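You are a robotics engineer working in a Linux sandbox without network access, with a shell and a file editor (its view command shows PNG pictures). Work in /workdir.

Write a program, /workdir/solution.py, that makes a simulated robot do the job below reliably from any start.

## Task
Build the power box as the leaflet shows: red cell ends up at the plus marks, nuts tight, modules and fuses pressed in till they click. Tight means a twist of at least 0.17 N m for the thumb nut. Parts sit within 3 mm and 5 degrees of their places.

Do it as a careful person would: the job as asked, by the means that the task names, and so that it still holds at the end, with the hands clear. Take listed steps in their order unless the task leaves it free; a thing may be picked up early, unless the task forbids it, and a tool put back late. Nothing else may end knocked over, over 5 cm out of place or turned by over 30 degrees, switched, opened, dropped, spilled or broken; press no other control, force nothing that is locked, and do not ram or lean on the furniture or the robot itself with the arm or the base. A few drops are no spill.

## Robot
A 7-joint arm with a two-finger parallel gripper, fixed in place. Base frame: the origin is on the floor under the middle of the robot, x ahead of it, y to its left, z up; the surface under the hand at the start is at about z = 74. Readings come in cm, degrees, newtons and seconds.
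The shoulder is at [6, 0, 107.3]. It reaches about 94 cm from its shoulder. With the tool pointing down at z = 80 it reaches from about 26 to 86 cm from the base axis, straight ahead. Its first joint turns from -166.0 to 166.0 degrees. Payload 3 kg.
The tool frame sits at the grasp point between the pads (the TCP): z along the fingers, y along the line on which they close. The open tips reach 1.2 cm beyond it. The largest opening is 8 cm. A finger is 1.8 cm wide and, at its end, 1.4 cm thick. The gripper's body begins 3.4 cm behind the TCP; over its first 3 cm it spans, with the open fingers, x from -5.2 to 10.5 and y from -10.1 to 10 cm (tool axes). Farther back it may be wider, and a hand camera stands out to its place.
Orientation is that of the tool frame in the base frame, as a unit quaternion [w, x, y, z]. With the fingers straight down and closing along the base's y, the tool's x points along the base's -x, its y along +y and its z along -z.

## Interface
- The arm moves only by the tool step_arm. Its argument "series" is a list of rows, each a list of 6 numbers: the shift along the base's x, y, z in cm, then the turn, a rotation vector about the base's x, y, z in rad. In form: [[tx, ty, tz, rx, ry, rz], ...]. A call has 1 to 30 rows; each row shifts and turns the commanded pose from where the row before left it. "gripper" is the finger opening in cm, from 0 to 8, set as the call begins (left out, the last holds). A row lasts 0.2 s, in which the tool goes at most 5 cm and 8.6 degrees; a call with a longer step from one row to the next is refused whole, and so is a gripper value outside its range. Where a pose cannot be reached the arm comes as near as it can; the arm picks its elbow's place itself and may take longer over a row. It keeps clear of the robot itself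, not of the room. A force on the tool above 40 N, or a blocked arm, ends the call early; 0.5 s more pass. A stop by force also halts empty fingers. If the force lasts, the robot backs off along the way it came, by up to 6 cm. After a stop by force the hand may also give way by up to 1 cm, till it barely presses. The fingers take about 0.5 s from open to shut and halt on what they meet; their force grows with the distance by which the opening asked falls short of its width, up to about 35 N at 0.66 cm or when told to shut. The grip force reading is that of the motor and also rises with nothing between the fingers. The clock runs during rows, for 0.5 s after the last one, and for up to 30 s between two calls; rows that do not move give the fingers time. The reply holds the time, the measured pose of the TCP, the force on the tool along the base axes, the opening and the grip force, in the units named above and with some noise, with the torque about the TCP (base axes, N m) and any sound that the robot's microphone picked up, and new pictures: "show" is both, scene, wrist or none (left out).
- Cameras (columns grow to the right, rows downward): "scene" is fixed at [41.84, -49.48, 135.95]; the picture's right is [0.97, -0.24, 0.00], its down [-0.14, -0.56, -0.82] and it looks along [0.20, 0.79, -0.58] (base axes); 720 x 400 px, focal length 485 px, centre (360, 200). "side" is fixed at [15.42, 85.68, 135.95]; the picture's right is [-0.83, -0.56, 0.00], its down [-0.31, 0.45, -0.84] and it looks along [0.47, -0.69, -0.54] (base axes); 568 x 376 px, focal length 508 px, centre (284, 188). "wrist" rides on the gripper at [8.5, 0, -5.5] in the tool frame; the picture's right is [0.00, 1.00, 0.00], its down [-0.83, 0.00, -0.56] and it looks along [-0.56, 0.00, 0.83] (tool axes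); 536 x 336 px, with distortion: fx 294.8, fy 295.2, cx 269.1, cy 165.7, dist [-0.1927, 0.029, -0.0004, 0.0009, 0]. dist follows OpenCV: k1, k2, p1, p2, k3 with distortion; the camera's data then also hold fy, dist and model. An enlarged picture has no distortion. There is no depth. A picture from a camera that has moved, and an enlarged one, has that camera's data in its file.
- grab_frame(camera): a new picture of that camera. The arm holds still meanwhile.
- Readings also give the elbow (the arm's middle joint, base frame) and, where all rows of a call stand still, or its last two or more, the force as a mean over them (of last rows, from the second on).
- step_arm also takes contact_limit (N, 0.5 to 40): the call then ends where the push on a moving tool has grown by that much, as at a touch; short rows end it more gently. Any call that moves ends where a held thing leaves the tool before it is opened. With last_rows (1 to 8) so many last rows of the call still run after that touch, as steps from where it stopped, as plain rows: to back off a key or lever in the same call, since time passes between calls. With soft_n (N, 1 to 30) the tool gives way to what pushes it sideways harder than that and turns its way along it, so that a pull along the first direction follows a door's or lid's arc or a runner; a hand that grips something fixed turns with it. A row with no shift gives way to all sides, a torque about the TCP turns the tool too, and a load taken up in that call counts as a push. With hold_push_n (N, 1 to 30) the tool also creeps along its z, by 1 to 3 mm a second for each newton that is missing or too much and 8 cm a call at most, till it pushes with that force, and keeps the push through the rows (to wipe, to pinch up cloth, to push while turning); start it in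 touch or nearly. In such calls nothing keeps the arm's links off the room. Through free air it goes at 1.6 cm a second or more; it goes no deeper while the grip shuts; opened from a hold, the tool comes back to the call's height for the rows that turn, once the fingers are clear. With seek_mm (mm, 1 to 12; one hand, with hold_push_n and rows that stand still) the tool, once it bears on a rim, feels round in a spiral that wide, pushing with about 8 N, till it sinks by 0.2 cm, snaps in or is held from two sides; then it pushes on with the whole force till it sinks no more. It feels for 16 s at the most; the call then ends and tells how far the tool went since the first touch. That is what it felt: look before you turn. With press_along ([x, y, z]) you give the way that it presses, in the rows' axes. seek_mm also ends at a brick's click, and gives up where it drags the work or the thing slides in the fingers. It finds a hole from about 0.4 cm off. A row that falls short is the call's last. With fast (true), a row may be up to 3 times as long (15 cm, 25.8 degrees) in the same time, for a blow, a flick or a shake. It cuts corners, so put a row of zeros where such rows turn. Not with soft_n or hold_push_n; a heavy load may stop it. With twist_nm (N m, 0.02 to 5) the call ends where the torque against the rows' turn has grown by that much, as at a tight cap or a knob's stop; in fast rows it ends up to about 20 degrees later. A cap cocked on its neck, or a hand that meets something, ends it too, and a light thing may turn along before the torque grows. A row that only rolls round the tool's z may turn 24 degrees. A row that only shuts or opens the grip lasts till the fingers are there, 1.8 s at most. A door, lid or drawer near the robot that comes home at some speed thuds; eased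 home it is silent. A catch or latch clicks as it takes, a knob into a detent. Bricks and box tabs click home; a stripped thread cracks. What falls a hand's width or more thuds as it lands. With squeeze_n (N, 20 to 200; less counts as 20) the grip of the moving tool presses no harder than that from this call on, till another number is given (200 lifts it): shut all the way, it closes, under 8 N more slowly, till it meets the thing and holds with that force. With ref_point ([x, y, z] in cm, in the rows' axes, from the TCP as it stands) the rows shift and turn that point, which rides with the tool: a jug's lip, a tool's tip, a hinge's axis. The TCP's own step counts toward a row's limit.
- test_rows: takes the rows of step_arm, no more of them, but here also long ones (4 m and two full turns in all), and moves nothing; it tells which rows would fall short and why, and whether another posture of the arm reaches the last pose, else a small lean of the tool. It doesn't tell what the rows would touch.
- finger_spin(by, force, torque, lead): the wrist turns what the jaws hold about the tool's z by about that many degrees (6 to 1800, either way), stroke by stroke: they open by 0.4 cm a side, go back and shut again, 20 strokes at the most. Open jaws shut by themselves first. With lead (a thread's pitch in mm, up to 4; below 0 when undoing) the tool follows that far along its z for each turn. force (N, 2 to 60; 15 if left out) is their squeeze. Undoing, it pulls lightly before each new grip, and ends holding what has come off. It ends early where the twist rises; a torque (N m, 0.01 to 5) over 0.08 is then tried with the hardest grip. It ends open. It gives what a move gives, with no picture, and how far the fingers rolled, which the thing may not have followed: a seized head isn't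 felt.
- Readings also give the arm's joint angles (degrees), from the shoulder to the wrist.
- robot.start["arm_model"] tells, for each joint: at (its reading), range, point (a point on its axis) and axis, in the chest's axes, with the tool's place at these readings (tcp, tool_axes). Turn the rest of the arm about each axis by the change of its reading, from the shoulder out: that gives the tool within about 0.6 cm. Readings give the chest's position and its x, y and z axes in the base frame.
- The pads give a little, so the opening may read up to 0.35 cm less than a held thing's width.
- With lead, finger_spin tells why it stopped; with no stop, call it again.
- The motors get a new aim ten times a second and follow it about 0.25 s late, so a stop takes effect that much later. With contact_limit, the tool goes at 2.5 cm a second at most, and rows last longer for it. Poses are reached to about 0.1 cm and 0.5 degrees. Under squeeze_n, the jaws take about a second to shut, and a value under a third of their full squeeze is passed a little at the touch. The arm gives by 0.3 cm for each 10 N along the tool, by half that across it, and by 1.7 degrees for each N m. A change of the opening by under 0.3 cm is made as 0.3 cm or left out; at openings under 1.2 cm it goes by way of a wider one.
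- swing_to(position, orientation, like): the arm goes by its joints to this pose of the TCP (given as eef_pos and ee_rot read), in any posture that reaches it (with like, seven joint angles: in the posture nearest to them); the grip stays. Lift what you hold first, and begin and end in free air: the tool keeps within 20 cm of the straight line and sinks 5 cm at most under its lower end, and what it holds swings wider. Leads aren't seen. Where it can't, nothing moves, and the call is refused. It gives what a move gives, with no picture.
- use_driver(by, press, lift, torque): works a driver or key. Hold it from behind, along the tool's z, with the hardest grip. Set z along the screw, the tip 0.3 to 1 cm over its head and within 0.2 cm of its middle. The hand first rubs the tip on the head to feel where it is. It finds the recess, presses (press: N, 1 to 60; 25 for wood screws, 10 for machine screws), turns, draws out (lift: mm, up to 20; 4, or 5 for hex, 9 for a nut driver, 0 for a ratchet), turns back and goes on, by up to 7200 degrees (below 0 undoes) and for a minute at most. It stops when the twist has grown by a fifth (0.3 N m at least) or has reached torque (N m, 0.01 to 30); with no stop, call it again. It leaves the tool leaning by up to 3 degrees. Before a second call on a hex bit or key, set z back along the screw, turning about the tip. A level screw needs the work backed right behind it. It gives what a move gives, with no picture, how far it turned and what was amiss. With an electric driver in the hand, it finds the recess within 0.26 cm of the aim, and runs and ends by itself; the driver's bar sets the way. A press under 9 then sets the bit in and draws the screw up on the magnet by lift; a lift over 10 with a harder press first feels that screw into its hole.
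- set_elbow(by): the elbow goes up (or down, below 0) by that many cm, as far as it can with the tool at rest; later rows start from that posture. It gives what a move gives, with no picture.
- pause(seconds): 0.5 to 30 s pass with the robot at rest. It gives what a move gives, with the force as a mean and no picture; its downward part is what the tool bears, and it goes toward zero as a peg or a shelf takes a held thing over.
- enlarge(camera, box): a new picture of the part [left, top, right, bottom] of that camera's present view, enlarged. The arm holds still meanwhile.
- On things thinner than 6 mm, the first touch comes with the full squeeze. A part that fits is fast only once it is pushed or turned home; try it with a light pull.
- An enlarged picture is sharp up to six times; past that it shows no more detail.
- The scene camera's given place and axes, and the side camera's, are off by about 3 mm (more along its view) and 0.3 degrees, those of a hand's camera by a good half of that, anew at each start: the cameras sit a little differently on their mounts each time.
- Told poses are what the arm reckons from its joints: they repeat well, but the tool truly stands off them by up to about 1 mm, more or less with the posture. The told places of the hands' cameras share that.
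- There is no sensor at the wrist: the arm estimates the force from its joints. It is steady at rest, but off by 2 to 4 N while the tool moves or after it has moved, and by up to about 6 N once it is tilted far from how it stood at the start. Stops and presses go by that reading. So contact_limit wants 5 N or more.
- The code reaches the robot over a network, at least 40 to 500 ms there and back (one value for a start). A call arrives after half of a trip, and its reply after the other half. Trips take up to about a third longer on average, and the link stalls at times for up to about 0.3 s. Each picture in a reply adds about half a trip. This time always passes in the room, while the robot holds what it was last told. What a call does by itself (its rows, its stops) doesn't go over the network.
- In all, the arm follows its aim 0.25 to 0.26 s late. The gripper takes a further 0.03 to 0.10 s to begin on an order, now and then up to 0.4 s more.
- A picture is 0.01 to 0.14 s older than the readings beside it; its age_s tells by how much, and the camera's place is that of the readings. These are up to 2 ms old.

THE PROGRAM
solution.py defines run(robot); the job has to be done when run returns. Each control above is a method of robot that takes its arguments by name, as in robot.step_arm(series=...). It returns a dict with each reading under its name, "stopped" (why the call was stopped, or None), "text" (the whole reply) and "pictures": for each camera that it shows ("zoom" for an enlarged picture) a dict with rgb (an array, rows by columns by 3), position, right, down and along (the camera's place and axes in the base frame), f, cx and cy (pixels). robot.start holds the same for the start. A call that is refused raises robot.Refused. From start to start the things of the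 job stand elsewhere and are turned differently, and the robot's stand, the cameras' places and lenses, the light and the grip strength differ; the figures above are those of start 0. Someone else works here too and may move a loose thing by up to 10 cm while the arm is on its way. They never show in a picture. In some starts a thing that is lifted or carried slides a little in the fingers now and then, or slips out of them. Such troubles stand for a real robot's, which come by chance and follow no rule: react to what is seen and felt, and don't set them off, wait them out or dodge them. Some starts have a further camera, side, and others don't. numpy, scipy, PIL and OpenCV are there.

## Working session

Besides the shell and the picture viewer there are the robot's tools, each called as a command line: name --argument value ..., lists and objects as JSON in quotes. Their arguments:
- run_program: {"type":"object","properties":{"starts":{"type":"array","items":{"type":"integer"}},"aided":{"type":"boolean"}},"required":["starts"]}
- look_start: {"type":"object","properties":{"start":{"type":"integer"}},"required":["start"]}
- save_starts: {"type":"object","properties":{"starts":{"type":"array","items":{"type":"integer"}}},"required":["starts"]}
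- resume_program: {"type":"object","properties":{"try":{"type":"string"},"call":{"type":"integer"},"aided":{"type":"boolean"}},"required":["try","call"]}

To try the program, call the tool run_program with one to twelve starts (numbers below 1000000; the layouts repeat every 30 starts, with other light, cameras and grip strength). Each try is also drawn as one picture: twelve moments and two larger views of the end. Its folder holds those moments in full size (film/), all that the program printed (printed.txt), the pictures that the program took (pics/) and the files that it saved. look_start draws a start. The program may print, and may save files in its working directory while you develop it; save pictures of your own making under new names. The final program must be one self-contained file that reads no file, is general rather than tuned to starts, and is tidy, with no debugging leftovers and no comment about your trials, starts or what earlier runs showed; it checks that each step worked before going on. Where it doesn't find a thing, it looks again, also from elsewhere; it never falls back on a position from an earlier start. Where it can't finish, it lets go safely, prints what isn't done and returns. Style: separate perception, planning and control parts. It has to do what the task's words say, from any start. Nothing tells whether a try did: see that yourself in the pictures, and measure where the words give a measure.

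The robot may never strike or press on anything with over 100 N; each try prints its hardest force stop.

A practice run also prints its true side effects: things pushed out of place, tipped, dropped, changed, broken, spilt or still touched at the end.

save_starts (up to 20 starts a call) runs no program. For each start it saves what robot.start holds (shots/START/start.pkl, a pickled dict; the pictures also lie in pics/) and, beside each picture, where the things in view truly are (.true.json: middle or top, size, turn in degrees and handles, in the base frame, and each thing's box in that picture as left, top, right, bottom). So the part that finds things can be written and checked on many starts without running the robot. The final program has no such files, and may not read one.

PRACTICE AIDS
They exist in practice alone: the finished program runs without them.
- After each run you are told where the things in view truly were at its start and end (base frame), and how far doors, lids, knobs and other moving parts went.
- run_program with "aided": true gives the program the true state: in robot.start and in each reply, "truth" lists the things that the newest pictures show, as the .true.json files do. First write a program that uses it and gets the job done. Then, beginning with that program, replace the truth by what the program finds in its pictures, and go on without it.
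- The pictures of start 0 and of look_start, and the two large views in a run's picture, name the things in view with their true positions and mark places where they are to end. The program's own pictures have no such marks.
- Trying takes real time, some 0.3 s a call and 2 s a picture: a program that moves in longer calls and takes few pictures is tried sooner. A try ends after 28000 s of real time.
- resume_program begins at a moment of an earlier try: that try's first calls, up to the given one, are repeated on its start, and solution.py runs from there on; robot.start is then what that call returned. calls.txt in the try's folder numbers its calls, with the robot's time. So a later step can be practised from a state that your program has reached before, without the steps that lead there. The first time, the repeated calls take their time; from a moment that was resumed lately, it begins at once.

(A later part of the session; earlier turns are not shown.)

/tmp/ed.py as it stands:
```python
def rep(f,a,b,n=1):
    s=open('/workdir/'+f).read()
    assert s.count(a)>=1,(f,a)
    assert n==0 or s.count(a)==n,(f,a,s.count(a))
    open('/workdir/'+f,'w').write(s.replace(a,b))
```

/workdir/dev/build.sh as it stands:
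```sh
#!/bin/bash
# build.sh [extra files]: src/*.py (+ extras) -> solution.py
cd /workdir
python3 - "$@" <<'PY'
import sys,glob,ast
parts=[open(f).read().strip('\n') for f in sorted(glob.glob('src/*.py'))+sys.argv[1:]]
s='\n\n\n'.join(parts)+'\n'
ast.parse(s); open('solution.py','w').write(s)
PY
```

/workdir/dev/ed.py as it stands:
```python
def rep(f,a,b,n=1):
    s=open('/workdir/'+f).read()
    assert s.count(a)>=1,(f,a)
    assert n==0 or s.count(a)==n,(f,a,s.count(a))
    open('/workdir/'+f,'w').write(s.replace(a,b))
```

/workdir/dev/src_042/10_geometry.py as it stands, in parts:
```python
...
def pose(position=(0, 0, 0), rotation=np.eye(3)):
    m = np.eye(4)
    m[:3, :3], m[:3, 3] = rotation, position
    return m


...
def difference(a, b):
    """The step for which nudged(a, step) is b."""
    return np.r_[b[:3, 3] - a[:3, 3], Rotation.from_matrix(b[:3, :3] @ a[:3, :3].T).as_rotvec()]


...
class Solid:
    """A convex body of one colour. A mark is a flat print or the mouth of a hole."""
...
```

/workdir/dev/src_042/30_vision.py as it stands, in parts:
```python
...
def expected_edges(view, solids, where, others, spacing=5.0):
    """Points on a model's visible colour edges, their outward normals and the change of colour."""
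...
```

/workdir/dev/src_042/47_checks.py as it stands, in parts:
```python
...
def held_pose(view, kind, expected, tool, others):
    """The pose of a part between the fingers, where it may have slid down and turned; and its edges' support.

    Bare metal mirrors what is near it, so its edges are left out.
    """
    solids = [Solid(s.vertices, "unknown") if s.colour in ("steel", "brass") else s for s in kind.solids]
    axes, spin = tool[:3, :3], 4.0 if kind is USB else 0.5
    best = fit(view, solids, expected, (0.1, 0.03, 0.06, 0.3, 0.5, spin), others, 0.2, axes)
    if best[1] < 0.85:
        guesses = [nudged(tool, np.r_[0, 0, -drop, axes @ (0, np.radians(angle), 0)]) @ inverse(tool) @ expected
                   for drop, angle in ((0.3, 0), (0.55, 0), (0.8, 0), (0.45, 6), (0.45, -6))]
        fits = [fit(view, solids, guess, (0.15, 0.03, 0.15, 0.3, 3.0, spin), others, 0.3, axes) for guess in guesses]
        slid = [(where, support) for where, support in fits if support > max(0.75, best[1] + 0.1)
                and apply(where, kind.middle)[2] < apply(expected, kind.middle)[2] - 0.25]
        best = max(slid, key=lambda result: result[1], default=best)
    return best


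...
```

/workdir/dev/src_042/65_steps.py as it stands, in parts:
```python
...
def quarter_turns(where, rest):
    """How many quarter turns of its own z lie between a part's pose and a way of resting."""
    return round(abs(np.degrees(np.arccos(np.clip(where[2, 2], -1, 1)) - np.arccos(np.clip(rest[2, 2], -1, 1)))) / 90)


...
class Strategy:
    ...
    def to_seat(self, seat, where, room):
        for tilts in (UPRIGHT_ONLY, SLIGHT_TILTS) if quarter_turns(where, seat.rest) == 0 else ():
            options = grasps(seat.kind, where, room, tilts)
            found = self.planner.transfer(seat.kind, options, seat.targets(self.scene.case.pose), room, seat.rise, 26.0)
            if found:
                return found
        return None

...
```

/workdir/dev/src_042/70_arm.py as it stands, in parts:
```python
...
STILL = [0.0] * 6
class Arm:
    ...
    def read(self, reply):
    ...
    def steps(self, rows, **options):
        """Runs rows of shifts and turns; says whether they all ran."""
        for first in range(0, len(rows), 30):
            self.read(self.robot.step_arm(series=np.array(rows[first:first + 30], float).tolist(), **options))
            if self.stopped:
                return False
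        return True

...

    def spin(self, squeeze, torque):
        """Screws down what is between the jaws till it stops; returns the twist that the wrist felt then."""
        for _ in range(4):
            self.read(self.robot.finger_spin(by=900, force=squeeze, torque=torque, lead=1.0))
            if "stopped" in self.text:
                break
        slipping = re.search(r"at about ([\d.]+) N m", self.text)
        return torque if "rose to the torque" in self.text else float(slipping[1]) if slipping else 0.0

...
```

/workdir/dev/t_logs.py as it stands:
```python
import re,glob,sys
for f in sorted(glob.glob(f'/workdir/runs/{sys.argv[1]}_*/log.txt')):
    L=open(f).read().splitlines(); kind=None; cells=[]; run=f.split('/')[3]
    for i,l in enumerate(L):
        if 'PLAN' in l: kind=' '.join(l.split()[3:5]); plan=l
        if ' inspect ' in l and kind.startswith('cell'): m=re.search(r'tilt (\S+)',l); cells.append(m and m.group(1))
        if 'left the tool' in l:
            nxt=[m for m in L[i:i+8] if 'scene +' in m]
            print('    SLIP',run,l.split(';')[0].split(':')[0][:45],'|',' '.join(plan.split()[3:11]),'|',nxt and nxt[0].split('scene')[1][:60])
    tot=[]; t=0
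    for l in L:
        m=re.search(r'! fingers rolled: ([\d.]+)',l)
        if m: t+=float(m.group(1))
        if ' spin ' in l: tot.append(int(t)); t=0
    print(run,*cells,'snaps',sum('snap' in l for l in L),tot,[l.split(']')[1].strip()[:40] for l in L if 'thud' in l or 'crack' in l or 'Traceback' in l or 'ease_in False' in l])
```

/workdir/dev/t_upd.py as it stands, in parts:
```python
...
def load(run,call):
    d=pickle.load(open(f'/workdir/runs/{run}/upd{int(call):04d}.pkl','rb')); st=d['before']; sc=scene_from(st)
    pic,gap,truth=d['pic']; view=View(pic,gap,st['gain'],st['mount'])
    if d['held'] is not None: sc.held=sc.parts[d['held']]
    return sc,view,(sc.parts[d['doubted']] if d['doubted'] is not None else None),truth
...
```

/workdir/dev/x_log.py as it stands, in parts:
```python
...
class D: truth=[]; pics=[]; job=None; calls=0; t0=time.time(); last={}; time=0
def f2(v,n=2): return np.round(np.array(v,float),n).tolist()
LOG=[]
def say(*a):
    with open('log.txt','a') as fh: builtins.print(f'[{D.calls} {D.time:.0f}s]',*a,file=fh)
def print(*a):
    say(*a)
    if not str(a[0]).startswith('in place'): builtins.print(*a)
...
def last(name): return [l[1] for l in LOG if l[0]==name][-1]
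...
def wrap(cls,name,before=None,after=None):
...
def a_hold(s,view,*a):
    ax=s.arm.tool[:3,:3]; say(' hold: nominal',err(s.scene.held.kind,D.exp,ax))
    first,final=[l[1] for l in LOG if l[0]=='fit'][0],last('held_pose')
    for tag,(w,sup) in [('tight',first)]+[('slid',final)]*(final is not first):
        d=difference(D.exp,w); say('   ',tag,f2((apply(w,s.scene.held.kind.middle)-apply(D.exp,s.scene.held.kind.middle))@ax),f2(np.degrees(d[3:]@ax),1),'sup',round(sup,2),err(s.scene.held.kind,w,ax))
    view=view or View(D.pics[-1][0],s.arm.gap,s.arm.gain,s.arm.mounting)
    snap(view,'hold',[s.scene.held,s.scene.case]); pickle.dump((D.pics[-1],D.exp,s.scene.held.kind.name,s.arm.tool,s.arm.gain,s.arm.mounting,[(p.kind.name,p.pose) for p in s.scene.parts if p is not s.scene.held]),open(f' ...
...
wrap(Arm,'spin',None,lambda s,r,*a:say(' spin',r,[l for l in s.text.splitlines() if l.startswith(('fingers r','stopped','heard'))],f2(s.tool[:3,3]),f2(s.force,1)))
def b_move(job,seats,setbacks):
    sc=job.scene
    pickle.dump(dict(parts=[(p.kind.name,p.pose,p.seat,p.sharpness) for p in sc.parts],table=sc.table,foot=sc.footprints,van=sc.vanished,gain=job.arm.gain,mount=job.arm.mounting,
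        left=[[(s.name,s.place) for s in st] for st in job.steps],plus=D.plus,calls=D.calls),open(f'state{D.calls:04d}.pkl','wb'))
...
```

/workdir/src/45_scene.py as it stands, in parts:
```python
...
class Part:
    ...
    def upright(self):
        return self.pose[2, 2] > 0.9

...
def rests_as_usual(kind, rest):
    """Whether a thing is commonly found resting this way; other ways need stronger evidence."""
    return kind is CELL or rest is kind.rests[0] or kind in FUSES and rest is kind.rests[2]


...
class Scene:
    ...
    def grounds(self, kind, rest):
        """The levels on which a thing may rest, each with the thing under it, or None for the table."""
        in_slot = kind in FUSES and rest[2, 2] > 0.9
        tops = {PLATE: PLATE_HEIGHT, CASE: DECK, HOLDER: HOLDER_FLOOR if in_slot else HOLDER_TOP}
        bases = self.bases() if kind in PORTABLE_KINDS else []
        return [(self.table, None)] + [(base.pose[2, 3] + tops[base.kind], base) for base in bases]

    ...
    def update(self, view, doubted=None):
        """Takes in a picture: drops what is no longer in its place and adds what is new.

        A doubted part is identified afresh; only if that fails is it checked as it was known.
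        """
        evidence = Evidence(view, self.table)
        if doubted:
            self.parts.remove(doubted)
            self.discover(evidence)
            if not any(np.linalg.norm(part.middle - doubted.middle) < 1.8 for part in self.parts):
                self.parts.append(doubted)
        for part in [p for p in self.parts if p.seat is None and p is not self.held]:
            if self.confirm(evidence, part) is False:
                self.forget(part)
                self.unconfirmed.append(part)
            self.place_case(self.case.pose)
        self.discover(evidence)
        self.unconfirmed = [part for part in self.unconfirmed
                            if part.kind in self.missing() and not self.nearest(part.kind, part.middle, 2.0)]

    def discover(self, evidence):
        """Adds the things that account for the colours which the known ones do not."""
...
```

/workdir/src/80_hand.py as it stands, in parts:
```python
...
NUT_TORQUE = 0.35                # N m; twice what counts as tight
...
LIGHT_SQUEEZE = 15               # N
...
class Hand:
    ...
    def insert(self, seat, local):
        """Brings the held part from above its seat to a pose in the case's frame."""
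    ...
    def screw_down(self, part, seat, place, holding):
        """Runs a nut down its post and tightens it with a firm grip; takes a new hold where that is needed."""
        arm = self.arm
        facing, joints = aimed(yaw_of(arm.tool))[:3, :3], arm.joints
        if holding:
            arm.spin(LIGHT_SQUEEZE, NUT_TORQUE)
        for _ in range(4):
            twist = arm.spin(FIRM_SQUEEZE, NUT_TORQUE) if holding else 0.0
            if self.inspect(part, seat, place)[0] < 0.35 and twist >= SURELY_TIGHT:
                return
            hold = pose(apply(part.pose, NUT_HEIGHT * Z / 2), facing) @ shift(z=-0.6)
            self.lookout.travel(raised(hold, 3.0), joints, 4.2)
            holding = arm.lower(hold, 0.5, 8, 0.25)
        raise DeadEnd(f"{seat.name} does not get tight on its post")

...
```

View /workdir/view/a.png

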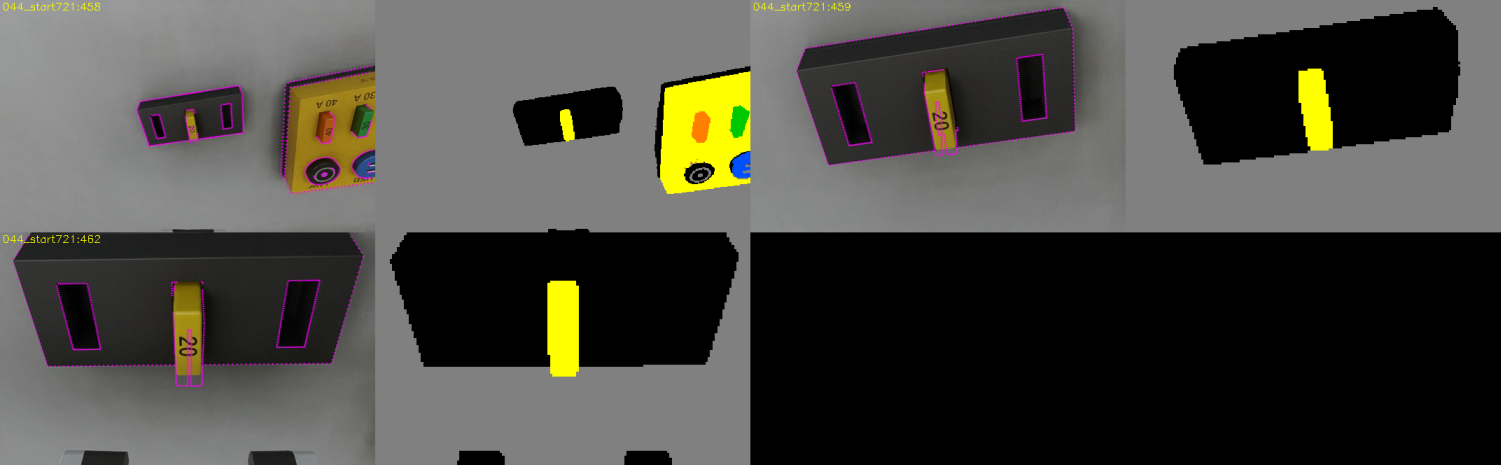

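```bash
cd /workdir && cp -r src dev/src_044 && python3 - <<'E'
import sys; sys.path.insert(0,'dev')
from ed import rep
rep('src/45_scene.py','''        bases = self.bases() if kind in PORTABLE_KINDS else []
''','''        steady = kind not in FUSES or rests_as_usual(kind, rest)
        bases = self.bases() if kind in PORTABLE_KINDS and steady else []
''')
rep('src/47_checks.py','''    Bare metal mirrors what is near it, so its edges are left out.
    """
    solids = [Solid(s.vertices, "unknown") if s.colour in ("steel", "brass") else s for s in kind.solids]
''','''    Bare metal mirrors what is near it, so its edges are left out. Against a ground of its own colour
    a part has hardly any edges, and is taken to be where it is expected.
    """
    solids = [Solid(s.vertices, "unknown") if s.colour in ("steel", "brass") else s for s in kind.solids]
    if len(expected_edges(view, solids, expected, others)[0]) < 16:
        return expected, 1.0
''')
rep('src/65_steps.py','''        for tilts in (UPRIGHT_ONLY, SLIGHT_TILTS) if quarter_turns(where, seat.rest) == 0 else ():
''','''        """A transfer straight to the seat. A nut is spun about the tool's axis, so that has to be upright."""
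        choices = [UPRIGHT_ONLY] if seat.kind is NUT else [UPRIGHT_ONLY, SLIGHT_TILTS]
        for tilts in choices if quarter_turns(where, seat.rest) == 0 else ():
''')
rep('src/70_arm.py','''    def spin(self, squeeze, torque):
''','''    def start_thread(self):
        """Turns the held nut a little under a push, so that its thread catches before the jaws first let go."""
        self.steps([STILL] * 3 + [np.r_[0, 0, 0, -np.radians(10) * Z]] * 6, hold_push_n=6)

    def spin(self, squeeze, torque):
''')
rep('src/80_hand.py','''        if holding:
            arm.spin(LIGHT_SQUEEZE, NUT_TORQUE)
''','''        if holding:
            arm.start_thread()
            arm.spin(LIGHT_SQUEEZE, NUT_TORQUE)
''')
E
python3 dev/t_upd.py 044_start721:459; grep -n -B12 -A8 "met something beside the clamp" runs/044_start647/log.txt | cut -c1-200
```

```text
044_start721:459 doubted yellow fuse
72-[125 263s]  hover corr [0.12, 0.0] [np.float64(1.0)] true-est [0.04, 0.01, -0.02] tilt 0/0 dyaw -0
73-[128 269s]  gap 2.73 [-0.3, 1.3, 0.5]
74-[130 274s]  hold: nominal true-est [-0.15, -0.06, 0.04] tilt 1/0 dyaw 1
75-[130 274s]     tight [0.0, -0.02, 0.06] [0.1, -0.2, -0.3] sup 0.98 true-est [-0.16, -0.04, -0.02] tilt 1/1 dyaw 0
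76-[130 274s]    case [0.01, -0.0, 0.0] sup 1.0 true-est [0.06, 0.1, 0.06] tilt 0/0 dyaw -0
77-[133 284s]    ! stopped in row 3: it sank and bears again, or is held from two sides; the commanded pose is now the measured one
78-[133 284s]  ease_in True calls 3 [-0.01, 0.12, 0.01] [0.0, -0.7, 2.0]
79-[136 287s]    case [-0.02, 0.03, 0.01] sup 0.83 true-est [0.08, 0.07, 0.06] tilt 0/0 dyaw -0
80-[136 287s]  inspect [0.01, 0.09] sup 0.86 true-est [0.01, 0.03, -0.03] tilt 0/0 dyaw -0
81-[136 287s] in place: a copper link
82-[139 291s] PLAN clamp plate [46.2, -11.5, 74.5] HOME yaw -31>80 pitch -0>-0 w 3.6 open 5.6 level 14 true-est [0.05, 0.01, 0.03] tilt 0/0 dyaw -1
83-[142 299s]  hover corr [0.06, 0.07] [np.float64(1.0)] true-est [0.09, -0.04, 0.03] tilt 0/0 dyaw -0
84:[145 305s] setback: the fingers met something beside the clamp plate
85-[148 310s]  scene + [('clamp plate', [44.0, -6.0, 74.0])] - [('clamp plate', [46.0, -11.0, 74.0])]
86-[148 310s]        clamp plate [46.2, -11.5, 74.0] 1 sup 0.0
87-[148 310s]        clamp plate [44.3, -5.8, 74.0] 1 sup 1.0
88-[148 310s]        clamp plate [44.3, -5.8, 74.0] 1 sup 1.0
89-[148 310s]        clamp plate [44.3, -5.8, 74.0] 1 sup 1.0
90-[148 310s]        clamp plate [43.5, -7.2, 75.8] 0 sup 0.32
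91-[148 310s]        clamp plate [44.0, -6.3, 75.8] 0 sup 0.32
92-[148 310s] setback: the clamp plate is not where it was
```

```bash
cd /workdir && python3 - <<'E'
import sys; sys.path.insert(0,'dev')
from ed import rep
rep('dev/x_log.py',"first,final=[l[1] for l in LOG if l[0]=='fit'][0],last('held_pose')","final=last('held_pose'); first=([l[1] for l in LOG if l[0]=='fit']+[final])[0]")
rep('dev/x_log.py',"def b_move(","wrap(Arm,'start_thread',lambda s:setattr(D,'t1',s.tool),lambda s,r:say(' thread',f2(difference(D.t1,s.tool)*(1,1,1,57,57,57)),f2(s.force,1),s.stopped))\ndef b_move(")
E
cat > /tmp/t.py <<'E'
import sys; __name__='x'
exec(open('/workdir/dev/t_upd.py').read())
sc,view,d,t=load('044_start721',459); sc.update(view,d)
print([(p.kind.name,np.round(p.middle,1),round(p.pose[2,2])) for p in sc.parts if p.kind in FUSES and p.seat is None])
E
python3 /tmp/t.py; dev/build.sh dev/x_log.py; awk 'length>120' src/*.py
```

```text
[('yellow fuse', array([70.3, -7.1, 76.1]), 1), ('yellow fuse', array([70.2, -7. , 77.9]), -1)]
```

run_program --starts '[786,523,678,721,812,843,874,905,937,969,1001,1033]' --aided true

```text
start 786: the program ran to its end; ended at 1091 s after 407 calls; force stops 1, the hardest at 40 N; side effects: none; picture: runs/049_start786/film.png
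truly, at the start (base frame, cm): power box case middle [76.6, 9.3, 79.8], turned -96.0 degrees; battery cell middle [70.3, 31.5, 77.5], turned -5.0 degrees; battery cell middle [80.1, 30.5, 77.5], turned -97.0 degrees; battery cell middle [65.5, 38.4, 75.6], turned -96.0 degrees; battery cell middle [72.1, 26.3, 77.5], turned -10.0 degrees; copper link middle [57.0, 0.2, 74.6], turned -55.0 degrees; copper link middle [60.7, 30.8, 74.6], turned -15.0 degrees; clamp plate middle [60.8, 11.0, 74.5], turned 76.0 degrees; thumb nut middle [57.3, 23.2, 74.8], turned 86.0 degrees; thumb nut middle [52.3, 11.4, 74.8], turned 53.0 degrees; yellow fuse middle [51.7, -11.4, 74.4], turned -114.0 degrees; green fuse middle [58.1, -20.5, 74.4], turned 92.0 degrees; orange fuse middle [59.4, -9.1, 74.4], turned 168.0 degrees; usb module middle [75.0, -9.8, 76.0], turned 115.0 degrees; lamp module middle [84.1, -9.8, 76.0], turned 134.0 degrees; fuse holder middle [68.0, -13.5, 75.1], turned -90.0 degrees
truly, at the end (base frame, cm): power box case middle [76.6, 9.3, 79.8], turned -96.0 degrees; battery cell middle [79.1, 12.1, 79.0], turned -26.0 degrees; battery cell middle [79.8, 17.6, 79.0], turned -103.0 degrees; battery cell middle [74.6, 12.6, 79.0], turned 98.0 degrees; battery cell middle [75.2, 18.1, 79.0], turned -15.0 degrees; copper link middle [77.5, 17.8, 83.1], turned -96.0 degrees; copper link middle [76.9, 12.3, 83.1], turned -96.0 degrees; clamp plate middle [77.1, 15.1, 84.3], turned 84.0 degrees; thumb nut middle [77.5, 17.9, 85.6], turned -41.0 degrees; thumb nut middle [76.9, 12.3, 85.6], turned 54.0 degrees; yellow fuse middle [72.8, 6.9, 78.2], turned -96.0 degrees; green fuse middle [72.4, 3.4, 78.2], turned 84.0 degrees; orange fuse middle [72.1,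 0.0, 78.2], turned 84.0 degrees; usb module middle [79.2, 5.4, 77.5], turned -96.0 degrees; lamp module middle [78.6, 0.0, 77.6], turned 143.0 degrees; fuse holder middle [68.0, -13.5, 75.1], turned -90.0 degrees
the power box is built

start 523: the program ran to its end; ended at 1168 s after 468 calls; force stops 0; side effects: none; picture: runs/049_start523/film.png
truly, at the start (base frame, cm): power box case middle [69.0, 17.7, 79.8], turned 1.0 degrees; battery cell middle [57.6, 39.5, 77.5], turned -30.0 degrees; battery cell middle [67.6, 35.2, 75.6], turned 81.0 degrees; battery cell middle [66.3, 46.4, 75.6], turned 161.0 degrees; battery cell middle [80.5, 42.0, 77.5], turned -23.0 degrees; copper link middle [40.4, 36.3, 74.6], turned -172.0 degrees; copper link middle [64.3, 54.6, 74.6], turned -151.0 degrees; clamp plate middle [72.6, -19.9, 74.5], turned -90.0 degrees; thumb nut middle [63.7, 29.4, 74.8], turned -35.0 degrees; thumb nut middle [50.4, 12.0, 74.8], turned -180.0 degrees; yellow fuse middle [75.2, -7.0, 74.4], turned -67.0 degrees; green fuse middle [69.5, -3.7, 74.4], turned -84.0 degrees; orange fuse middle [70.9, 2.9, 74.4], turned -160.0 degrees; usb module middle [89.4, -10.0, 76.0], turned 22.0 degrees; lamp module middle [77.7, 1.2, 76.0], turned 114.0 degrees; fuse holder middle [63.0, -3.5, 75.1], turned -90.0 degrees
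truly, at the end (base frame, cm): power box case middle [68.9, 17.6, 79.8], turned 1.0 degrees; battery cell middle [60.3, 15.2, 79.0], turned -44.0 degrees; battery cell middle [60.3, 19.8, 79.0], turned -40.0 degrees; battery cell middle [65.9, 15.3, 79.0], turned 92.0 degrees; battery cell middle [65.8, 20.0, 79.0], turned -113.0 degrees; copper link middle [60.3, 17.5, 83.1], turned -179.0 degrees; copper link middle [65.9, 17.7, 83.1], turned -178.0 degrees; clamp plate middle [63.1, 17.5, 84.3], turned -178.0 degrees; thumb nut middle [60.3, 17.5, 85.6], turned -131.0 degrees; thumb nut middle [65.9, 17.6, 85.6], turned -180.0 degrees; yellow fuse middle [71.7, 14.2, 78.2], turned 1.0 degrees; green fuse middle [75.2, 14.2, 78.2], turned 1.0 degrees; orange fuse middle [78.7, 14.2, 78.2], turned 1.0 degrees; usb module middle [72.5, 20.7, 77.5], turned 0.0 degrees; lamp module middle [77.9, 20.7, 77.5], turned 130.0 degrees; power box leaflet middle [96.5, 18.5, 87.3], turned -87.0 degrees
the power box is built

start 678: the program ran to its end; ended at 1062 s after 392 calls; force stops 0; side effects: none; picture: runs/049_start678/film.png
truly, at the start (base frame, cm): power box case middle [76.8, 11.2, 79.8], turned 88.0 degrees; battery cell middle [62.0, 24.7, 77.5], turned 6.0 degrees; battery cell middle [83.0, 29.8, 75.6], turned 173.0 degrees; battery cell middle [70.1, 30.5, 77.5], turned -104.0 degrees; battery cell middle [69.3, 39.7, 77.5], turned 8.0 degrees; copper link middle [45.9, 25.3, 74.6], turned 110.0 degrees; copper link middle [63.0, 8.2, 74.6], turned 126.0 degrees; clamp plate middle [45.9, 13.4, 74.5], turned 20.0 degrees; thumb nut middle [56.6, 13.3, 74.8], turned -33.0 degrees; thumb nut middle [64.1, 16.9, 74.8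], turned 77.0 degrees; yellow fuse middle [80.0, -22.7, 74.4], turned 19.0 degrees; green fuse middle [65.4, -21.0, 74.4], turned 81.0 degrees; orange fuse middle [63.6, -6.1, 76.1], turned -116.0 degrees; usb module middle [75.8, -15.6, 76.0], turned -70.0 degrees; lamp module middle [75.2, -9.1, 76.0], turned -65.0 degrees
truly, at the end (base frame, cm): power box case middle [76.8, 11.3, 79.8], turned 88.0 degrees; battery cell middle [78.7, 2.5, 79.0], turned -11.0 degrees; battery cell middle [79.0, 8.2, 79.0], turned 140.0 degrees; battery cell middle [74.2, 2.8, 79.0], turned -123.0 degrees; battery cell middle [74.4, 8.3, 79.0], turned -9.0 degrees; copper link middle [76.7, 8.2, 83.1], turned 88.0 degrees; copper link middle [76.5, 2.7, 83.1], turned 88.0 degrees; clamp plate middle [76.6, 5.5, 84.3], turned 88.0 degrees; thumb nut middle [76.7, 8.3, 85.6], turned -116.0 degrees; thumb nut middle [76.5, 2.7, 85.6], turned -33.0 degrees; yellow fuse middle [80.4, 14.0, 78.2], turned -92.0 degrees; green fuse middle [80.5, 17.5, 78.2], turned 88.0 degrees; orange fuse middle [80.6, 21.0, 78.2], turned -92.0 degrees; usb module middle [73.9, 15.1, 77.5], turned 88.0 degrees; lamp module middle [74.1, 20.5, 77.5], turned -36.0 degrees; power box leaflet middle [103.8, 12.6, 87.3], turned -88.0 degrees
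the power box is built

start 721: the program ran to its end; ended at 1223 s after 470 calls; force stops 0; side effects: none; picture: runs/049_start721/film.png
truly, at the start (base frame, cm): 
truly, at the end (base frame, cm): power box case middle [72.2, 17.0, 79.8], turned -77.0 degrees; battery cell middle [68.1, 24.8, 79.0], turned -20.0 degrees; battery cell middle [72.5, 25.8, 79.0], turned 57.0 degrees; battery cell middle [69.2, 19.3, 79.0], turned -128.0 degrees; battery cell middle [73.7, 20.5, 79.0], turned 25.0 degrees; copper link middle [71.6, 19.9, 83.1], turned -77.0 degrees; copper link middle [70.3, 25.3, 83.1], turned 103.0 degrees; clamp plate middle [70.9, 22.6, 84.3], turned 104.0 degrees; thumb nut middle [71.6, 19.9, 85.6], turned 178.0 degrees; thumb nut middle [70.3, 25.4, 85.6], turned -70.0 degrees; yellow fuse middle [69.4, 13.5, 78.2], turned -77.0 degrees; green fuse middle [70.2, 10.1, 78.2], turned 103.0 degrees; orange fuse middle [71.0, 6.6, 78.2], turned 103.0 degrees; usb module middle [76.0, 14.0, 77.5], turned -78.0 degrees; lamp module middle [77.2, 8.8, 77.5], turned 17.0 degrees; fuse holder middle [70.3, -7.1, 75.1], turned -83.0 degrees
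setback: the copper link is not where it was
the power box is built

start 812: the program ran to its end; ended at 1120 s after 411 calls; force stops 0; side effects: none; picture: runs/049_start812/film.png
truly, at the start (base frame, cm): power box case middle [66.0, 5.5, 79.8], turned -91.0 degrees; battery cell middle [66.9, 23.2, 77.5], turned 10.0 degrees; battery cell middle [80.5, 22.3, 75.6], turned 12.0 degrees; battery cell middle [74.7, 22.1, 77.5], turned -85.0 degrees; battery cell middle [60.4, 32.7, 77.5], turned -20.0 degrees; copper link middle [47.4, 20.3, 74.6], turned -78.0 degrees; copper link middle [74.2, 38.9, 74.6], turned 164.0 degrees; clamp plate middle [47.6, 2.6, 74.5], turned -84.0 degrees; thumb nut middle [46.3, 13.8, 74.8], turned -81.0 degrees; thumb nut middle [54.2, 10.1, 74.8], turned 79.0 degrees; yellow fuse middle [54.9, -15.9, 74.4], turned 19.0 degrees; green fuse middle [56.1, -32.9, 74.4], turned 144.0 degrees; orange fuse middle [70.2, -15.2, 74.4], turned -6.0 degrees; usb module middle [71.5, -24.0, 76.0], turned 159.0 degrees; lamp module middle [80.4, -11.9, 76.0], turned 166.0 degrees; fuse holder middle [63.0, -18.5, 75.1], turned -90.0 degrees
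truly, at the end (base frame, cm): power box case middle [66.1, 5.5, 79.8], turned -91.0 degrees; battery cell middle [63.9, 14.2, 79.0], turned 11.0 degrees; battery cell middle [63.7, 8.5, 79.0], turned 153.0 degrees; battery cell middle [68.5, 14.0, 79.0], turned -86.0 degrees; battery cell middle [68.4, 8.5, 79.0], turned -36.0 degrees; copper link middle [66.3, 14.1, 83.1], turned -91.0 degrees; copper link middle [66.2, 8.5, 83.1], turned 89.0 degrees; clamp plate middle [66.2, 11.3, 84.3], turned -90.0 degrees; thumb nut middle [66.1, 8.5, 85.6], turned 173.0 degrees; thumb nut middle [66.2, 14.1, 85.6], turned 46.0 degrees; yellow fuse middle [62.5, 2.7, 78.2], turned -91.0 degrees; green fuse middle [62.4, -0.8, 78.2], turned 89.0 degrees; orange fuse middle [62.4, -4.3, 78.2], turned -91.0 degrees; usb module middle [69.0, 1.7, 77.5], turned -91.0 degrees; lamp module middle [68.9, -3.7, 77.5], turned 165.0 degrees; fuse holder middle [63.0, -18.5, 75.1], turned -90.0 degrees
the power box is built

start 843: the program ran to its end; ended at 1420 s after 502 calls; force stops 0; side effects: none; picture: runs/049_start843/film.png
truly, at the start (base frame, cm): 
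truly, at the end (base frame, cm): power box case middle [66.0, -15.0, 79.8], turned -90.0 degrees; battery cell middle [63.7, -6.4, 79.0], turned -11.0 degrees; battery cell middle [68.2, -6.4, 79.0], turned -66.0 degrees; battery cell middle [63.7, -12.0, 79.0], turned 61.0 degrees; battery cell middle [68.3, -12.0, 79.0], turned -23.0 degrees; copper link middle [66.0, -6.4, 83.1], turned -89.0 degrees; copper link middle [65.9, -12.0, 83.1], turned 93.0 degrees; clamp plate middle [66.0, -9.2, 84.3], turned 91.0 degrees; thumb nut middle [66.0, -11.9, 85.6], turned -94.0 degrees; thumb nut middle [66.0, -6.3, 85.6], turned 37.0 degrees; yellow fuse middle [62.5, -17.8, 78.2], turned -90.0 degrees; green fuse middle [62.5, -21.3, 78.2], turned -89.0 degrees; orange fuse middle [62.5, -24.8, 78.2], turned -90.0 degrees; usb module middle [69.0, -18.6, 77.5], turned -90.0 degrees; lamp module middle [69.0, -24.0, 77.5], turned 68.0 degrees; fuse holder middle [63.0, -38.5, 75.1], turned -90.0 degrees
setback: the yellow fuse slipped out of the fingers
setback: the yellow fuse slipped out of the fingers
the power box is built

start 874: the program ran to its end; ended at 1094 s after 441 calls; force stops 0; side effects: none; picture: runs/049_start874/film.png
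truly, at the start (base frame, cm): power box case middle [66.8, 14.9, 79.8], turned -88.0 degrees; battery cell middle [71.8, 31.7, 77.5], turned 7.0 degrees; battery cell middle [81.9, 31.6, 75.6], turned 149.0 degrees; battery cell middle [57.5, 34.7, 75.6], turned 20.0 degrees; battery cell middle [58.8, 44.0, 77.5], turned -3.0 degrees; copper link middle [50.3, 27.0, 74.6], turned 97.0 degrees; copper link middle [79.3, 20.2, 74.6], turned 73.0 degrees; clamp plate middle [51.9, 0.0, 74.5], turned 8.0 degrees; thumb nut middle [52.9, 8.1, 74.8], turned 13.0 degrees; thumb nut middle [51.0, 18.7, 74.8], turned -66.0 degrees; yellow fuse middle [73.7, -11.2, 74.4], turned 162.0 degrees; green fuse middle [57.6, -18.4, 74.4], turned -85.0 degrees; orange fuse middle [71.0, -2.8, 74.4], turned 158.0 degrees; usb module middle [83.0, -11.3, 76.0], turned -123.0 degrees; lamp module middle [76.8, -4.8, 76.0], turned 175.0 degrees; fuse holder middle [63.0, -8.5, 75.1], turned -90.0 degrees
truly, at the end (base frame, cm): power box case middle [66.8, 14.9, 79.8], turned -87.0 degrees; battery cell middle [64.1, 23.3, 79.0], turned 38.0 degrees; battery cell middle [64.4, 17.8, 79.0], turned 81.0 degrees; battery cell middle [68.7, 23.5, 79.0], turned -177.0 degrees; battery cell middle [68.9, 18.0, 79.0], turned -30.0 degrees; copper link middle [66.6, 17.9, 83.1], turned 93.0 degrees; copper link middle [66.4, 23.5, 83.1], turned 93.0 degrees; clamp plate middle [66.5, 20.7, 84.3], turned 93.0 degrees; thumb nut middle [66.4, 23.5, 85.6], turned -98.0 degrees; thumb nut middle [66.7, 17.9, 85.6], turned -68.0 degrees; yellow fuse middle [63.4, 11.9, 78.2], turned -87.0 degrees; green fuse middle [63.6, 8.4, 78.2], turned -88.0 degrees; orange fuse middle [63.8, 4.9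, 78.2], turned 93.0 degrees; usb module middle [70.0, 11.3, 77.5], turned -87.0 degrees; lamp module middle [70.2, 5.9, 77.5], turned 177.0 degrees; fuse holder middle [63.0, -8.5, 75.1], turned -90.0 degrees
setback: the fingers did not close on the copper link as they should
the power box is built

start 905: the program ran to its end; ended at 1513 s after 610 calls; force stops 1, the hardest at 40 N; side effects: none; picture: runs/049_start905/film.png
truly, at the start (base frame, cm): power box case middle [66.9, 19.3, 79.8], turned -92.0 degrees; battery cell middle [69.2, 39.5, 77.5], turned -15.0 degrees; battery cell middle [81.5, 24.5, 75.6], turned -166.0 degrees; battery cell middle [49.8, 39.9, 75.6], turned 157.0 degrees; battery cell middle [82.2, 46.3, 77.5], turned -3.0 degrees; copper link middle [51.9, 17.7, 74.6], turned -82.0 degrees; copper link middle [57.7, 42.7, 74.6], turned -4.0 degrees; clamp plate middle [50.9, 6.4, 74.5], turned 11.0 degrees; thumb nut middle [55.6, 32.2, 74.8], turned -93.0 degrees; thumb nut middle [49.7, 30.0, 74.8], turned -95.0 degrees; yellow fuse middle [60.3, -6.5, 76.1], turned -71.0 degrees; green fuse middle [79.7, -8.3, 74.4], turned 131.0 degrees; orange fuse middle [64.2, 2.7, 74.4], turned 171.0 degrees; usb module middle [72.3, -16.3, 76.0], turned -59.0 degrees; lamp module middle [73.9, 2.5, 76.0], turned -154.0 degrees
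truly, at the end (base frame, cm): power box case middle [66.9, 19.3, 79.8], turned -92.0 degrees; battery cell middle [64.9, 27.9, 79.0], turned -17.0 degrees; battery cell middle [69.4, 27.8, 79.0], turned 174.0 degrees; battery cell middle [64.6, 22.3, 79.0], turned 73.0 degrees; battery cell middle [69.3, 22.2, 79.0], turned -35.0 degrees; copper link middle [67.1, 27.9, 83.1], turned -91.0 degrees; copper link middle [67.0, 22.3, 83.1], turned -92.0 degrees; clamp plate middle [67.1, 25.1, 84.3], turned 89.0 degrees; thumb nut middle [67.2, 27.9, 85.6], turned 143.0 degrees; thumb nut middle [67.0, 22.3, 85.6], turned -83.0 degrees; yellow fuse middle [63.3, 16.6, 78.2], turned -91.0 degrees; green fuse middle [63.1, 13.1, 78.2], turned -92.0 degrees; orange fuse middle [63.0, 9.6, 78.2], turned -92.0 degrees; usb module middle [69.7, 15.5, 77.5], turned -92.0 degrees; lamp module middle [69.5, 10.1, 77.5], turned -140.0 degrees; fuse holder middle [61.0, -6.3, 75.1], turned -72.0 degrees
setback: the fingers did not close on the orange fuse as they should
the power box is built

start 937: the program ran to its end; ended at 1195 s after 418 calls; force stops 3, the hardest at 43 N; side effects: none; picture: runs/049_start937/film.png
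truly, at the start (base frame, cm): power box case middle [69.3, 18.1, 79.8], turned -74.0 degrees; battery cell middle [65.1, 42.6, 77.5], turned 19.0 degrees; battery cell middle [78.4, 39.1, 75.6], turned -96.0 degrees; battery cell middle [64.6, 52.0, 75.6], turned -80.0 degrees; battery cell middle [70.9, 38.9, 77.5], turned 29.0 degrees; copper link middle [74.8, 47.3, 74.6], turned -143.0 degrees; copper link middle [45.7, 34.5, 74.6], turned 175.0 degrees; clamp plate middle [48.5, 13.2, 74.5], turned 108.0 degrees; thumb nut middle [53.3, 37.4, 74.8], turned -1.0 degrees; thumb nut middle [51.0, 32.0, 74.8], turned 90.0 degrees; yellow fuse middle [69.8, -5.8, 76.1], turned -100.0 degrees; green fuse middle [56.5, -10.4, 74.4], turned -34.0 degrees; orange fuse middle [57.0, -1.6, 74.4], turned -155.0 degrees; usb module middle [78.7, -11.0, 76.0], turned -1.0 degrees; lamp module middle [76.8, -3.0, 76.0], turned -83.0 degrees; fuse holder middle [69.8, -5.8, 75.1], turned -100.0 degrees
truly, at the end (base frame, cm): power box case middle [69.3, 18.1, 79.8], turned -74.0 degrees; battery cell middle [70.7, 21.6, 79.0], turned 6.0 degrees; battery cell middle [69.2, 27.0, 79.0], turned 114.0 degrees; battery cell middle [66.3, 20.4, 79.0], turned -59.0 degrees; battery cell middle [64.7, 25.7, 79.0], turned 14.0 degrees; copper link middle [68.4, 21.0, 83.1], turned -73.0 degrees; copper link middle [66.9, 26.3, 83.1], turned 106.0 degrees; clamp plate middle [67.7, 23.6, 84.3], turned 107.0 degrees; thumb nut middle [68.5, 21.0, 85.6], turned -7.0 degrees; thumb nut middle [66.9, 26.4, 85.6], turned -54.0 degrees; yellow fuse middle [66.7, 14.4, 78.2], turned -73.0 degrees; green fuse middle [67.7, 11.1, 78.2], turned -74.0 degrees; orange fuse middle [68.7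, 7.7, 78.2], turned -74.0 degrees; usb module middle [73.2, 15.4, 77.5], turned -74.0 degrees; lamp module middle [74.7, 10.2, 77.5], turned -69.0 degrees; fuse holder middle [69.8, -5.8, 75.1], turned -100.0 degrees
setback: the orange fuse is not where it was
setback: the orange fuse slipped out of the fingers
the power box is built

start 969: the program ran to its end; ended at 1111 s after 426 calls; force stops 0; side effects: none; picture: runs/049_start969/film.png
truly, at the start (base frame, cm): 
truly, at the end (base frame, cm): power box case middle [66.6, 15.3, 79.8], turned -129.0 degrees; battery cell middle [70.1, 23.4, 79.0], turned -5.0 degrees; battery cell middle [73.8, 20.6, 79.0], turned -95.0 degrees; battery cell middle [66.7, 19.1, 79.0], turned 149.0 degrees; battery cell middle [70.3, 16.2, 79.0], turned -34.0 degrees; copper link middle [72.0, 22.0, 83.1], turned 52.0 degrees; copper link middle [68.5, 17.6, 83.1], turned 51.0 degrees; clamp plate middle [70.3, 19.8, 84.3], turned -129.0 degrees; thumb nut middle [68.5, 17.6, 85.6], turned -123.0 degrees; thumb nut middle [72.0, 22.0, 85.6], turned -62.0 degrees; yellow fuse middle [62.1, 15.3, 78.2], turned 51.0 degrees; green fuse middle [59.9, 12.6, 78.2], turned -128.0 degrees; orange fuse middle [57.7, 9.8, 78.2], turned 51.0 degrees; usb module middle [66.6, 10.5, 77.5], turned -128.0 degrees; lamp module middle [63.2, 6.3, 77.6], turned 19.0 degrees; fuse holder middle [63.0, -8.5, 75.1], turned -90.0 degrees
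setback: the copper link slipped out of the fingers
the power box is built

start 1001: the program ran to its end; ended at 1037 s after 414 calls; force stops 0; side effects: none; picture: runs/049_start1001/film.png
truly, at the start (base frame, cm): power box case middle [68.1, -13.1, 79.8], turned -92.0 degrees; battery cell middle [66.6, 4.0, 77.5], turned -8.0 degrees; battery cell middle [79.4, -3.4, 77.5], turned -92.0 degrees; battery cell middle [60.9, 8.2, 75.6], turned 5.0 degrees; battery cell middle [74.6, 11.1, 77.5], turned 30.0 degrees; copper link middle [83.8, 4.5, 74.6], turned 107.0 degrees; copper link middle [80.6, 16.7, 74.6], turned -16.0 degrees; clamp plate middle [48.1, -14.5, 74.5], turned -5.0 degrees; thumb nut middle [57.0, -7.9, 74.8], turned 167.0 degrees; thumb nut middle [52.6, 2.6, 74.8], turned -84.0 degrees; yellow fuse middle [54.7, -38.2, 74.4], turned 91.0 degrees; green fuse middle [70.1, -45.1, 74.4], turned -68.0 degrees; orange fuse middle [49.9, -31.8, 74.4], turned 143.0 degrees; usb module middle [77.4, -39.5, 76.0], turned 3.0 degrees; lamp module middle [71.0, -31.1, 76.0], turned -153.0 degrees
truly, at the end (base frame, cm): power box case middle [68.1, -13.1, 79.8], turned -92.0 degrees; battery cell middle [66.2, -4.5, 79.0], turned -13.0 degrees; battery cell middle [70.8, -4.7, 79.0], turned -95.0 degrees; battery cell middle [66.0, -10.1, 79.0], turned -152.0 degrees; battery cell middle [70.5, -10.2, 79.0], turned 12.0 degrees; copper link middle [68.5, -4.5, 83.1], turned 87.0 degrees; copper link middle [68.3, -10.0, 83.1], turned -92.0 degrees; clamp plate middle [68.4, -7.3, 84.3], turned 88.0 degrees; thumb nut middle [68.5, -4.5, 85.6], turned 40.0 degrees; thumb nut middle [68.2, -10.1, 85.6], turned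 -88.0 degrees; yellow fuse middle [64.5, -15.7, 78.2], turned -92.0 degrees; green fuse middle [64.4, -19.3, 78.2], turned -92.0 degrees; orange fuse middle [64.2, -22.7, 78.2], turned -92.0 degrees; usb module middle [71.0, -16.9, 77.5], turned -94.0 degrees; lamp module middle [70.7, -22.3, 77.6], turned -141.0 degrees; fuse holder middle [63.0, -38.5, 75.1], turned -90.0 degrees
the power box is built

start 1033: the program ran to its end; ended at 1284 s after 501 calls; force stops 1, the hardest at 40 N; side effects: none; picture: runs/049_start1033/film.png
truly, at the start (base frame, cm): power box case middle [69.0, 17.7, 79.8], turned 1.0 degrees; battery cell middle [57.6, 39.5, 77.5], turned -30.0 degrees; battery cell middle [67.6, 35.2, 75.6], turned 81.0 degrees; battery cell middle [66.3, 46.4, 75.6], turned 161.0 degrees; battery cell middle [80.5, 42.0, 77.5], turned -23.0 degrees; copper link middle [40.4, 36.3, 74.6], turned -172.0 degrees; copper link middle [64.3, 54.6, 74.6], turned -151.0 degrees; clamp plate middle [72.6, -19.9, 74.5], turned -90.0 degrees; thumb nut middle [63.7, 29.4, 74.8], turned -35.0 degrees; thumb nut middle [50.4, 12.0, 74.8], turned -180.0 degrees; yellow fuse middle [75.2, -7.0, 74.4], turned -67.0 degrees; green fuse middle [69.5, -3.7, 74.4], turned -84.0 degrees; orange fuse middle [70.9, 2.9, 74.4], turned -160.0 degrees; usb module middle [89.4, -10.0, 76.0], turned 22.0 degrees; lamp module middle [77.7, 1.2, 76.0], turned 114.0 degrees; fuse holder middle [63.0, -3.5, 75.1], turned -90.0 degrees
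truly, at the end (base frame, cm): power box case middle [68.9, 17.7, 79.8], turned 0.0 degrees; battery cell middle [60.4, 15.3, 79.0], turned -43.0 degrees; battery cell middle [60.4, 19.9, 79.0], turned -26.0 degrees; battery cell middle [66.0, 15.4, 79.0], turned 95.0 degrees; battery cell middle [65.9, 20.0, 79.0], turned -113.0 degrees; copper link middle [60.4, 17.6, 83.1], turned -179.0 degrees; copper link middle [65.9, 17.7, 83.1], turned -178.0 degrees; clamp plate middle [63.2, 17.6, 84.3], turned -179.0 degrees; thumb nut middle [60.3, 17.6, 85.6], turned -132.0 degrees; thumb nut middle [65.9, 17.6, 85.6], turned -171.0 degrees; yellow fuse middle [71.8, 14.2, 78.2], turned 1.0 degrees; green fuse middle [75.3, 14.2, 78.2], turned 0.0 degrees; orange fuse middle [78.8, 14.2, 78.2], turned 1.0 degrees; usb module middle [72.6, 20.7, 77.5], turned 0.0 degrees; lamp module middle [78.0, 20.7, 77.5], turned 130.0 degrees; power box leaflet middle [96.5, 18.5, 87.3], turned -87.0 degrees
setback: the cell is not where it was
setback: the orange fuse slipped out of the fingers
setback: the orange fuse is not where it was
the power box is built
```

```bash
cd /workdir && python3 - <<'E'
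import sys; sys.path.insert(0,'dev')
from ed import rep
rep('src/45_scene.py','''            self.parts.remove(doubted)
            self.discover(evidence)
            if not any(np.linalg.norm(part.middle - doubted.middle) < 1.8 for part in self.parts):
''','''            self.parts.remove(doubted)
            known = len(self.parts)
            self.discover(evidence)
            if not any(np.linalg.norm(part.middle - doubted.middle) < 2.5 for part in self.parts[known:]):
''')
E
python3 /tmp/t.py; python3 dev/t_logs.py '049' | cut -c1-220; grep -h " thread " runs/049_*/log.txt | cut -c1-120
```

```text
[('yellow fuse', array([70.3, -7.1, 76.1]), 1)]
049_start1001 0/0 180/180 180/180 0/0 snaps 5 [2322, 1, 2074, 1] []
    SLIP 049_start1033 [373 1049s]    ! stopped in row 4 | orange fuse [51.8, 4.2, 75.7] HOME yaw 29>-270 | []
049_start1033 None 180/180 0/0 0/0 snaps 5 [2214, 8, 2405, 1] []
049_start523 180/180 180/180 0/0 0/0 snaps 5 [2130, 55, 2112, 1] []
049_start678 None 0/0 180/180 0/0 snaps 5 [2225, 2, 2184, 2] []
049_start721 None None 180/180 0/0 snaps 5 [2160, 2, 2104, 2] []
049_start786 180/180 0/0 180/180 0/0 snaps 5 [2150, 2, 2019, 2] []
049_start812 180/180 0/0 180/180 0/0 snaps 5 [2276, 1, 2090, 17] []
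    SLIP 049_start843 [400 1202s]    ! stopped in row 21 | yellow fuse [52.0, -32.0, 74.5] stage [52.0, -30.0] |  + [('yellow fuse', [49.0, -31.0, 74.0])] - []
    SLIP 049_start843 [413 1230s]    ! stopped in row 4 | yellow fuse [48.9, -30.8, 74.5] stage [52.0, -30.0] |  + [('yellow fuse', [49.0, -31.0, 74.0])] - []
049_start843 180/180 180/180 0/0 0/0 snaps 5 [2165, 1, 2092, 2] []
049_start874 None 180/180 0/0 0/0 snaps 5 [2136, 17, 2067, 48] []
049_start905 180/180 180/180 0/0 0/0 snaps 5 [2130, 17, 2076, 1] []
    SLIP 049_start937 [340 1041s]    ! stopped in row 16 | orange fuse [60.0, -2.1, 74.5] stage [60.0, -2.0] |  + [('orange fuse', [60.0, -2.0, 76.0])] - []
049_start937 180/180 180/180 0/0 0/0 snaps 5 [2161, 2, 2089, 2] []
    SLIP 049_start969 [142 274s]    ! stopped in row 12 | copper link [58.1, 52.2, 74.7] HOME yaw 1>51 |  + [('copper link', [61.0, 45.0, 75.0])] - []
049_start969 None None 180/180 0/0 snaps 5 [2134, 45, 2090, 62] ['! heard: thud']
[162 299s]  thread [0.01, 0.0, -0.03, -0.05, -0.28, -60.1] [-1.7, 0.5, 5.7] None
[182 500s]  thread [-0.18, 0.03, -0.01, 0.05, 0.13, -59.21] [-2.3, -0.3, 5.2] None
[203 419s]  thread [0.15, 0.05, -0.01, 0.02, -0.12, -59.8] [2.5, -0.9, 8.2] None
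[224 625s]  thread [-0.08, -0.19, -0.04, -0.29, -0.38, -59.25] [-2.2, -3.8, 5.9] None
[197 390s]  thread [0.1, 0.02, -0.02, 0.23, -0.03, -59.3] [-0.1, 0.7, 6.4] None
[218 592s]  thread [0.02, -0.07, -0.03, 0.11, 0.05, -59.7] [-0.9, 0.0, 5.8] None
[184 374s]  thread [0.05, 0.02, 0.0, -0.35, -0.03, -59.25] [-0.3, -2.7, 5.1] None
[204 570s]  thread [-0.02, -0.01, -0.01, -0.03, 0.05, -59.71] [-2.3, -2.4, 5.4] None
[231 463s]  thread [0.01, 0.01, -0.02, 0.08, -0.12, -59.66] [-4.3, -1.5, 4.4] None
[251 673s]  thread [0.09, 0.07, 0.0, -0.01, -0.09, -59.37] [0.3, 3.0, 6.7] None
[169 339s]  thread [0.0, 0.0, -0.03, 0.0, 0.03, -59.6] [-2.4, 1.2, 7.2] None
[189 538s]  thread [0.03, 0.04, -0.03, 0.0, 0.0, -59.83] [0.9, 1.3, 4.3] None
[179 381s]  thread [0.1, 0.08, -0.03, -0.03, -0.09, -59.49] [-2.5, 3.2, 4.9] None
[199 583s]  thread [0.09, 0.07, 0.0, -0.11, -0.17, -59.84] [0.7, 2.5, 5.9] None
[194 443s]  thread [0.04, 0.09, -0.04, -0.35, -0.19, -59.8] [-0.1, 0.9, 5.3] None
[214 658s]  thread [0.11, 0.08, 0.0, 0.04, -0.05, -59.6] [-0.2, 0.6, 4.6] None
[204 388s]  thread [0.02, 0.01, -0.04, 0.05, 0.22, -59.33] [-1.6, 0.2, 5.2] None
[224 574s]  thread [0.09, 0.07, -0.03, -0.13, 0.02, -59.6] [1.5, -1.3, 7.0] None
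[213 450s]  thread [0.16, 0.07, 0.0, 0.08, -0.38, -59.23] [2.5, 1.3, 5.4] None
[233 648s]  thread [0.02, -0.04, -0.01, 0.55, -0.05, -59.95] [-1.2, 2.3, 5.6] None
[191 430s]  thread [-0.15, 0.07, -0.01, 0.15, -0.04, -59.62] [-7.9, -2.6, 4.6] None
[212 640s]  thread [-0.03, 0.06, 0.01, 0.28, 0.1, -59.54] [-2.7, 0.6, 3.9] None
[188 361s]  thread [-0.05, 0.01, -0.02, 0.03, -0.0, -59.86] [-5.2, -1.3, 6.8] None
[208 561s]  thread [0.09, 0.05, -0.02, 0.03, 0.05, -59.52] [1.4, 0.2, 3.8] None
```

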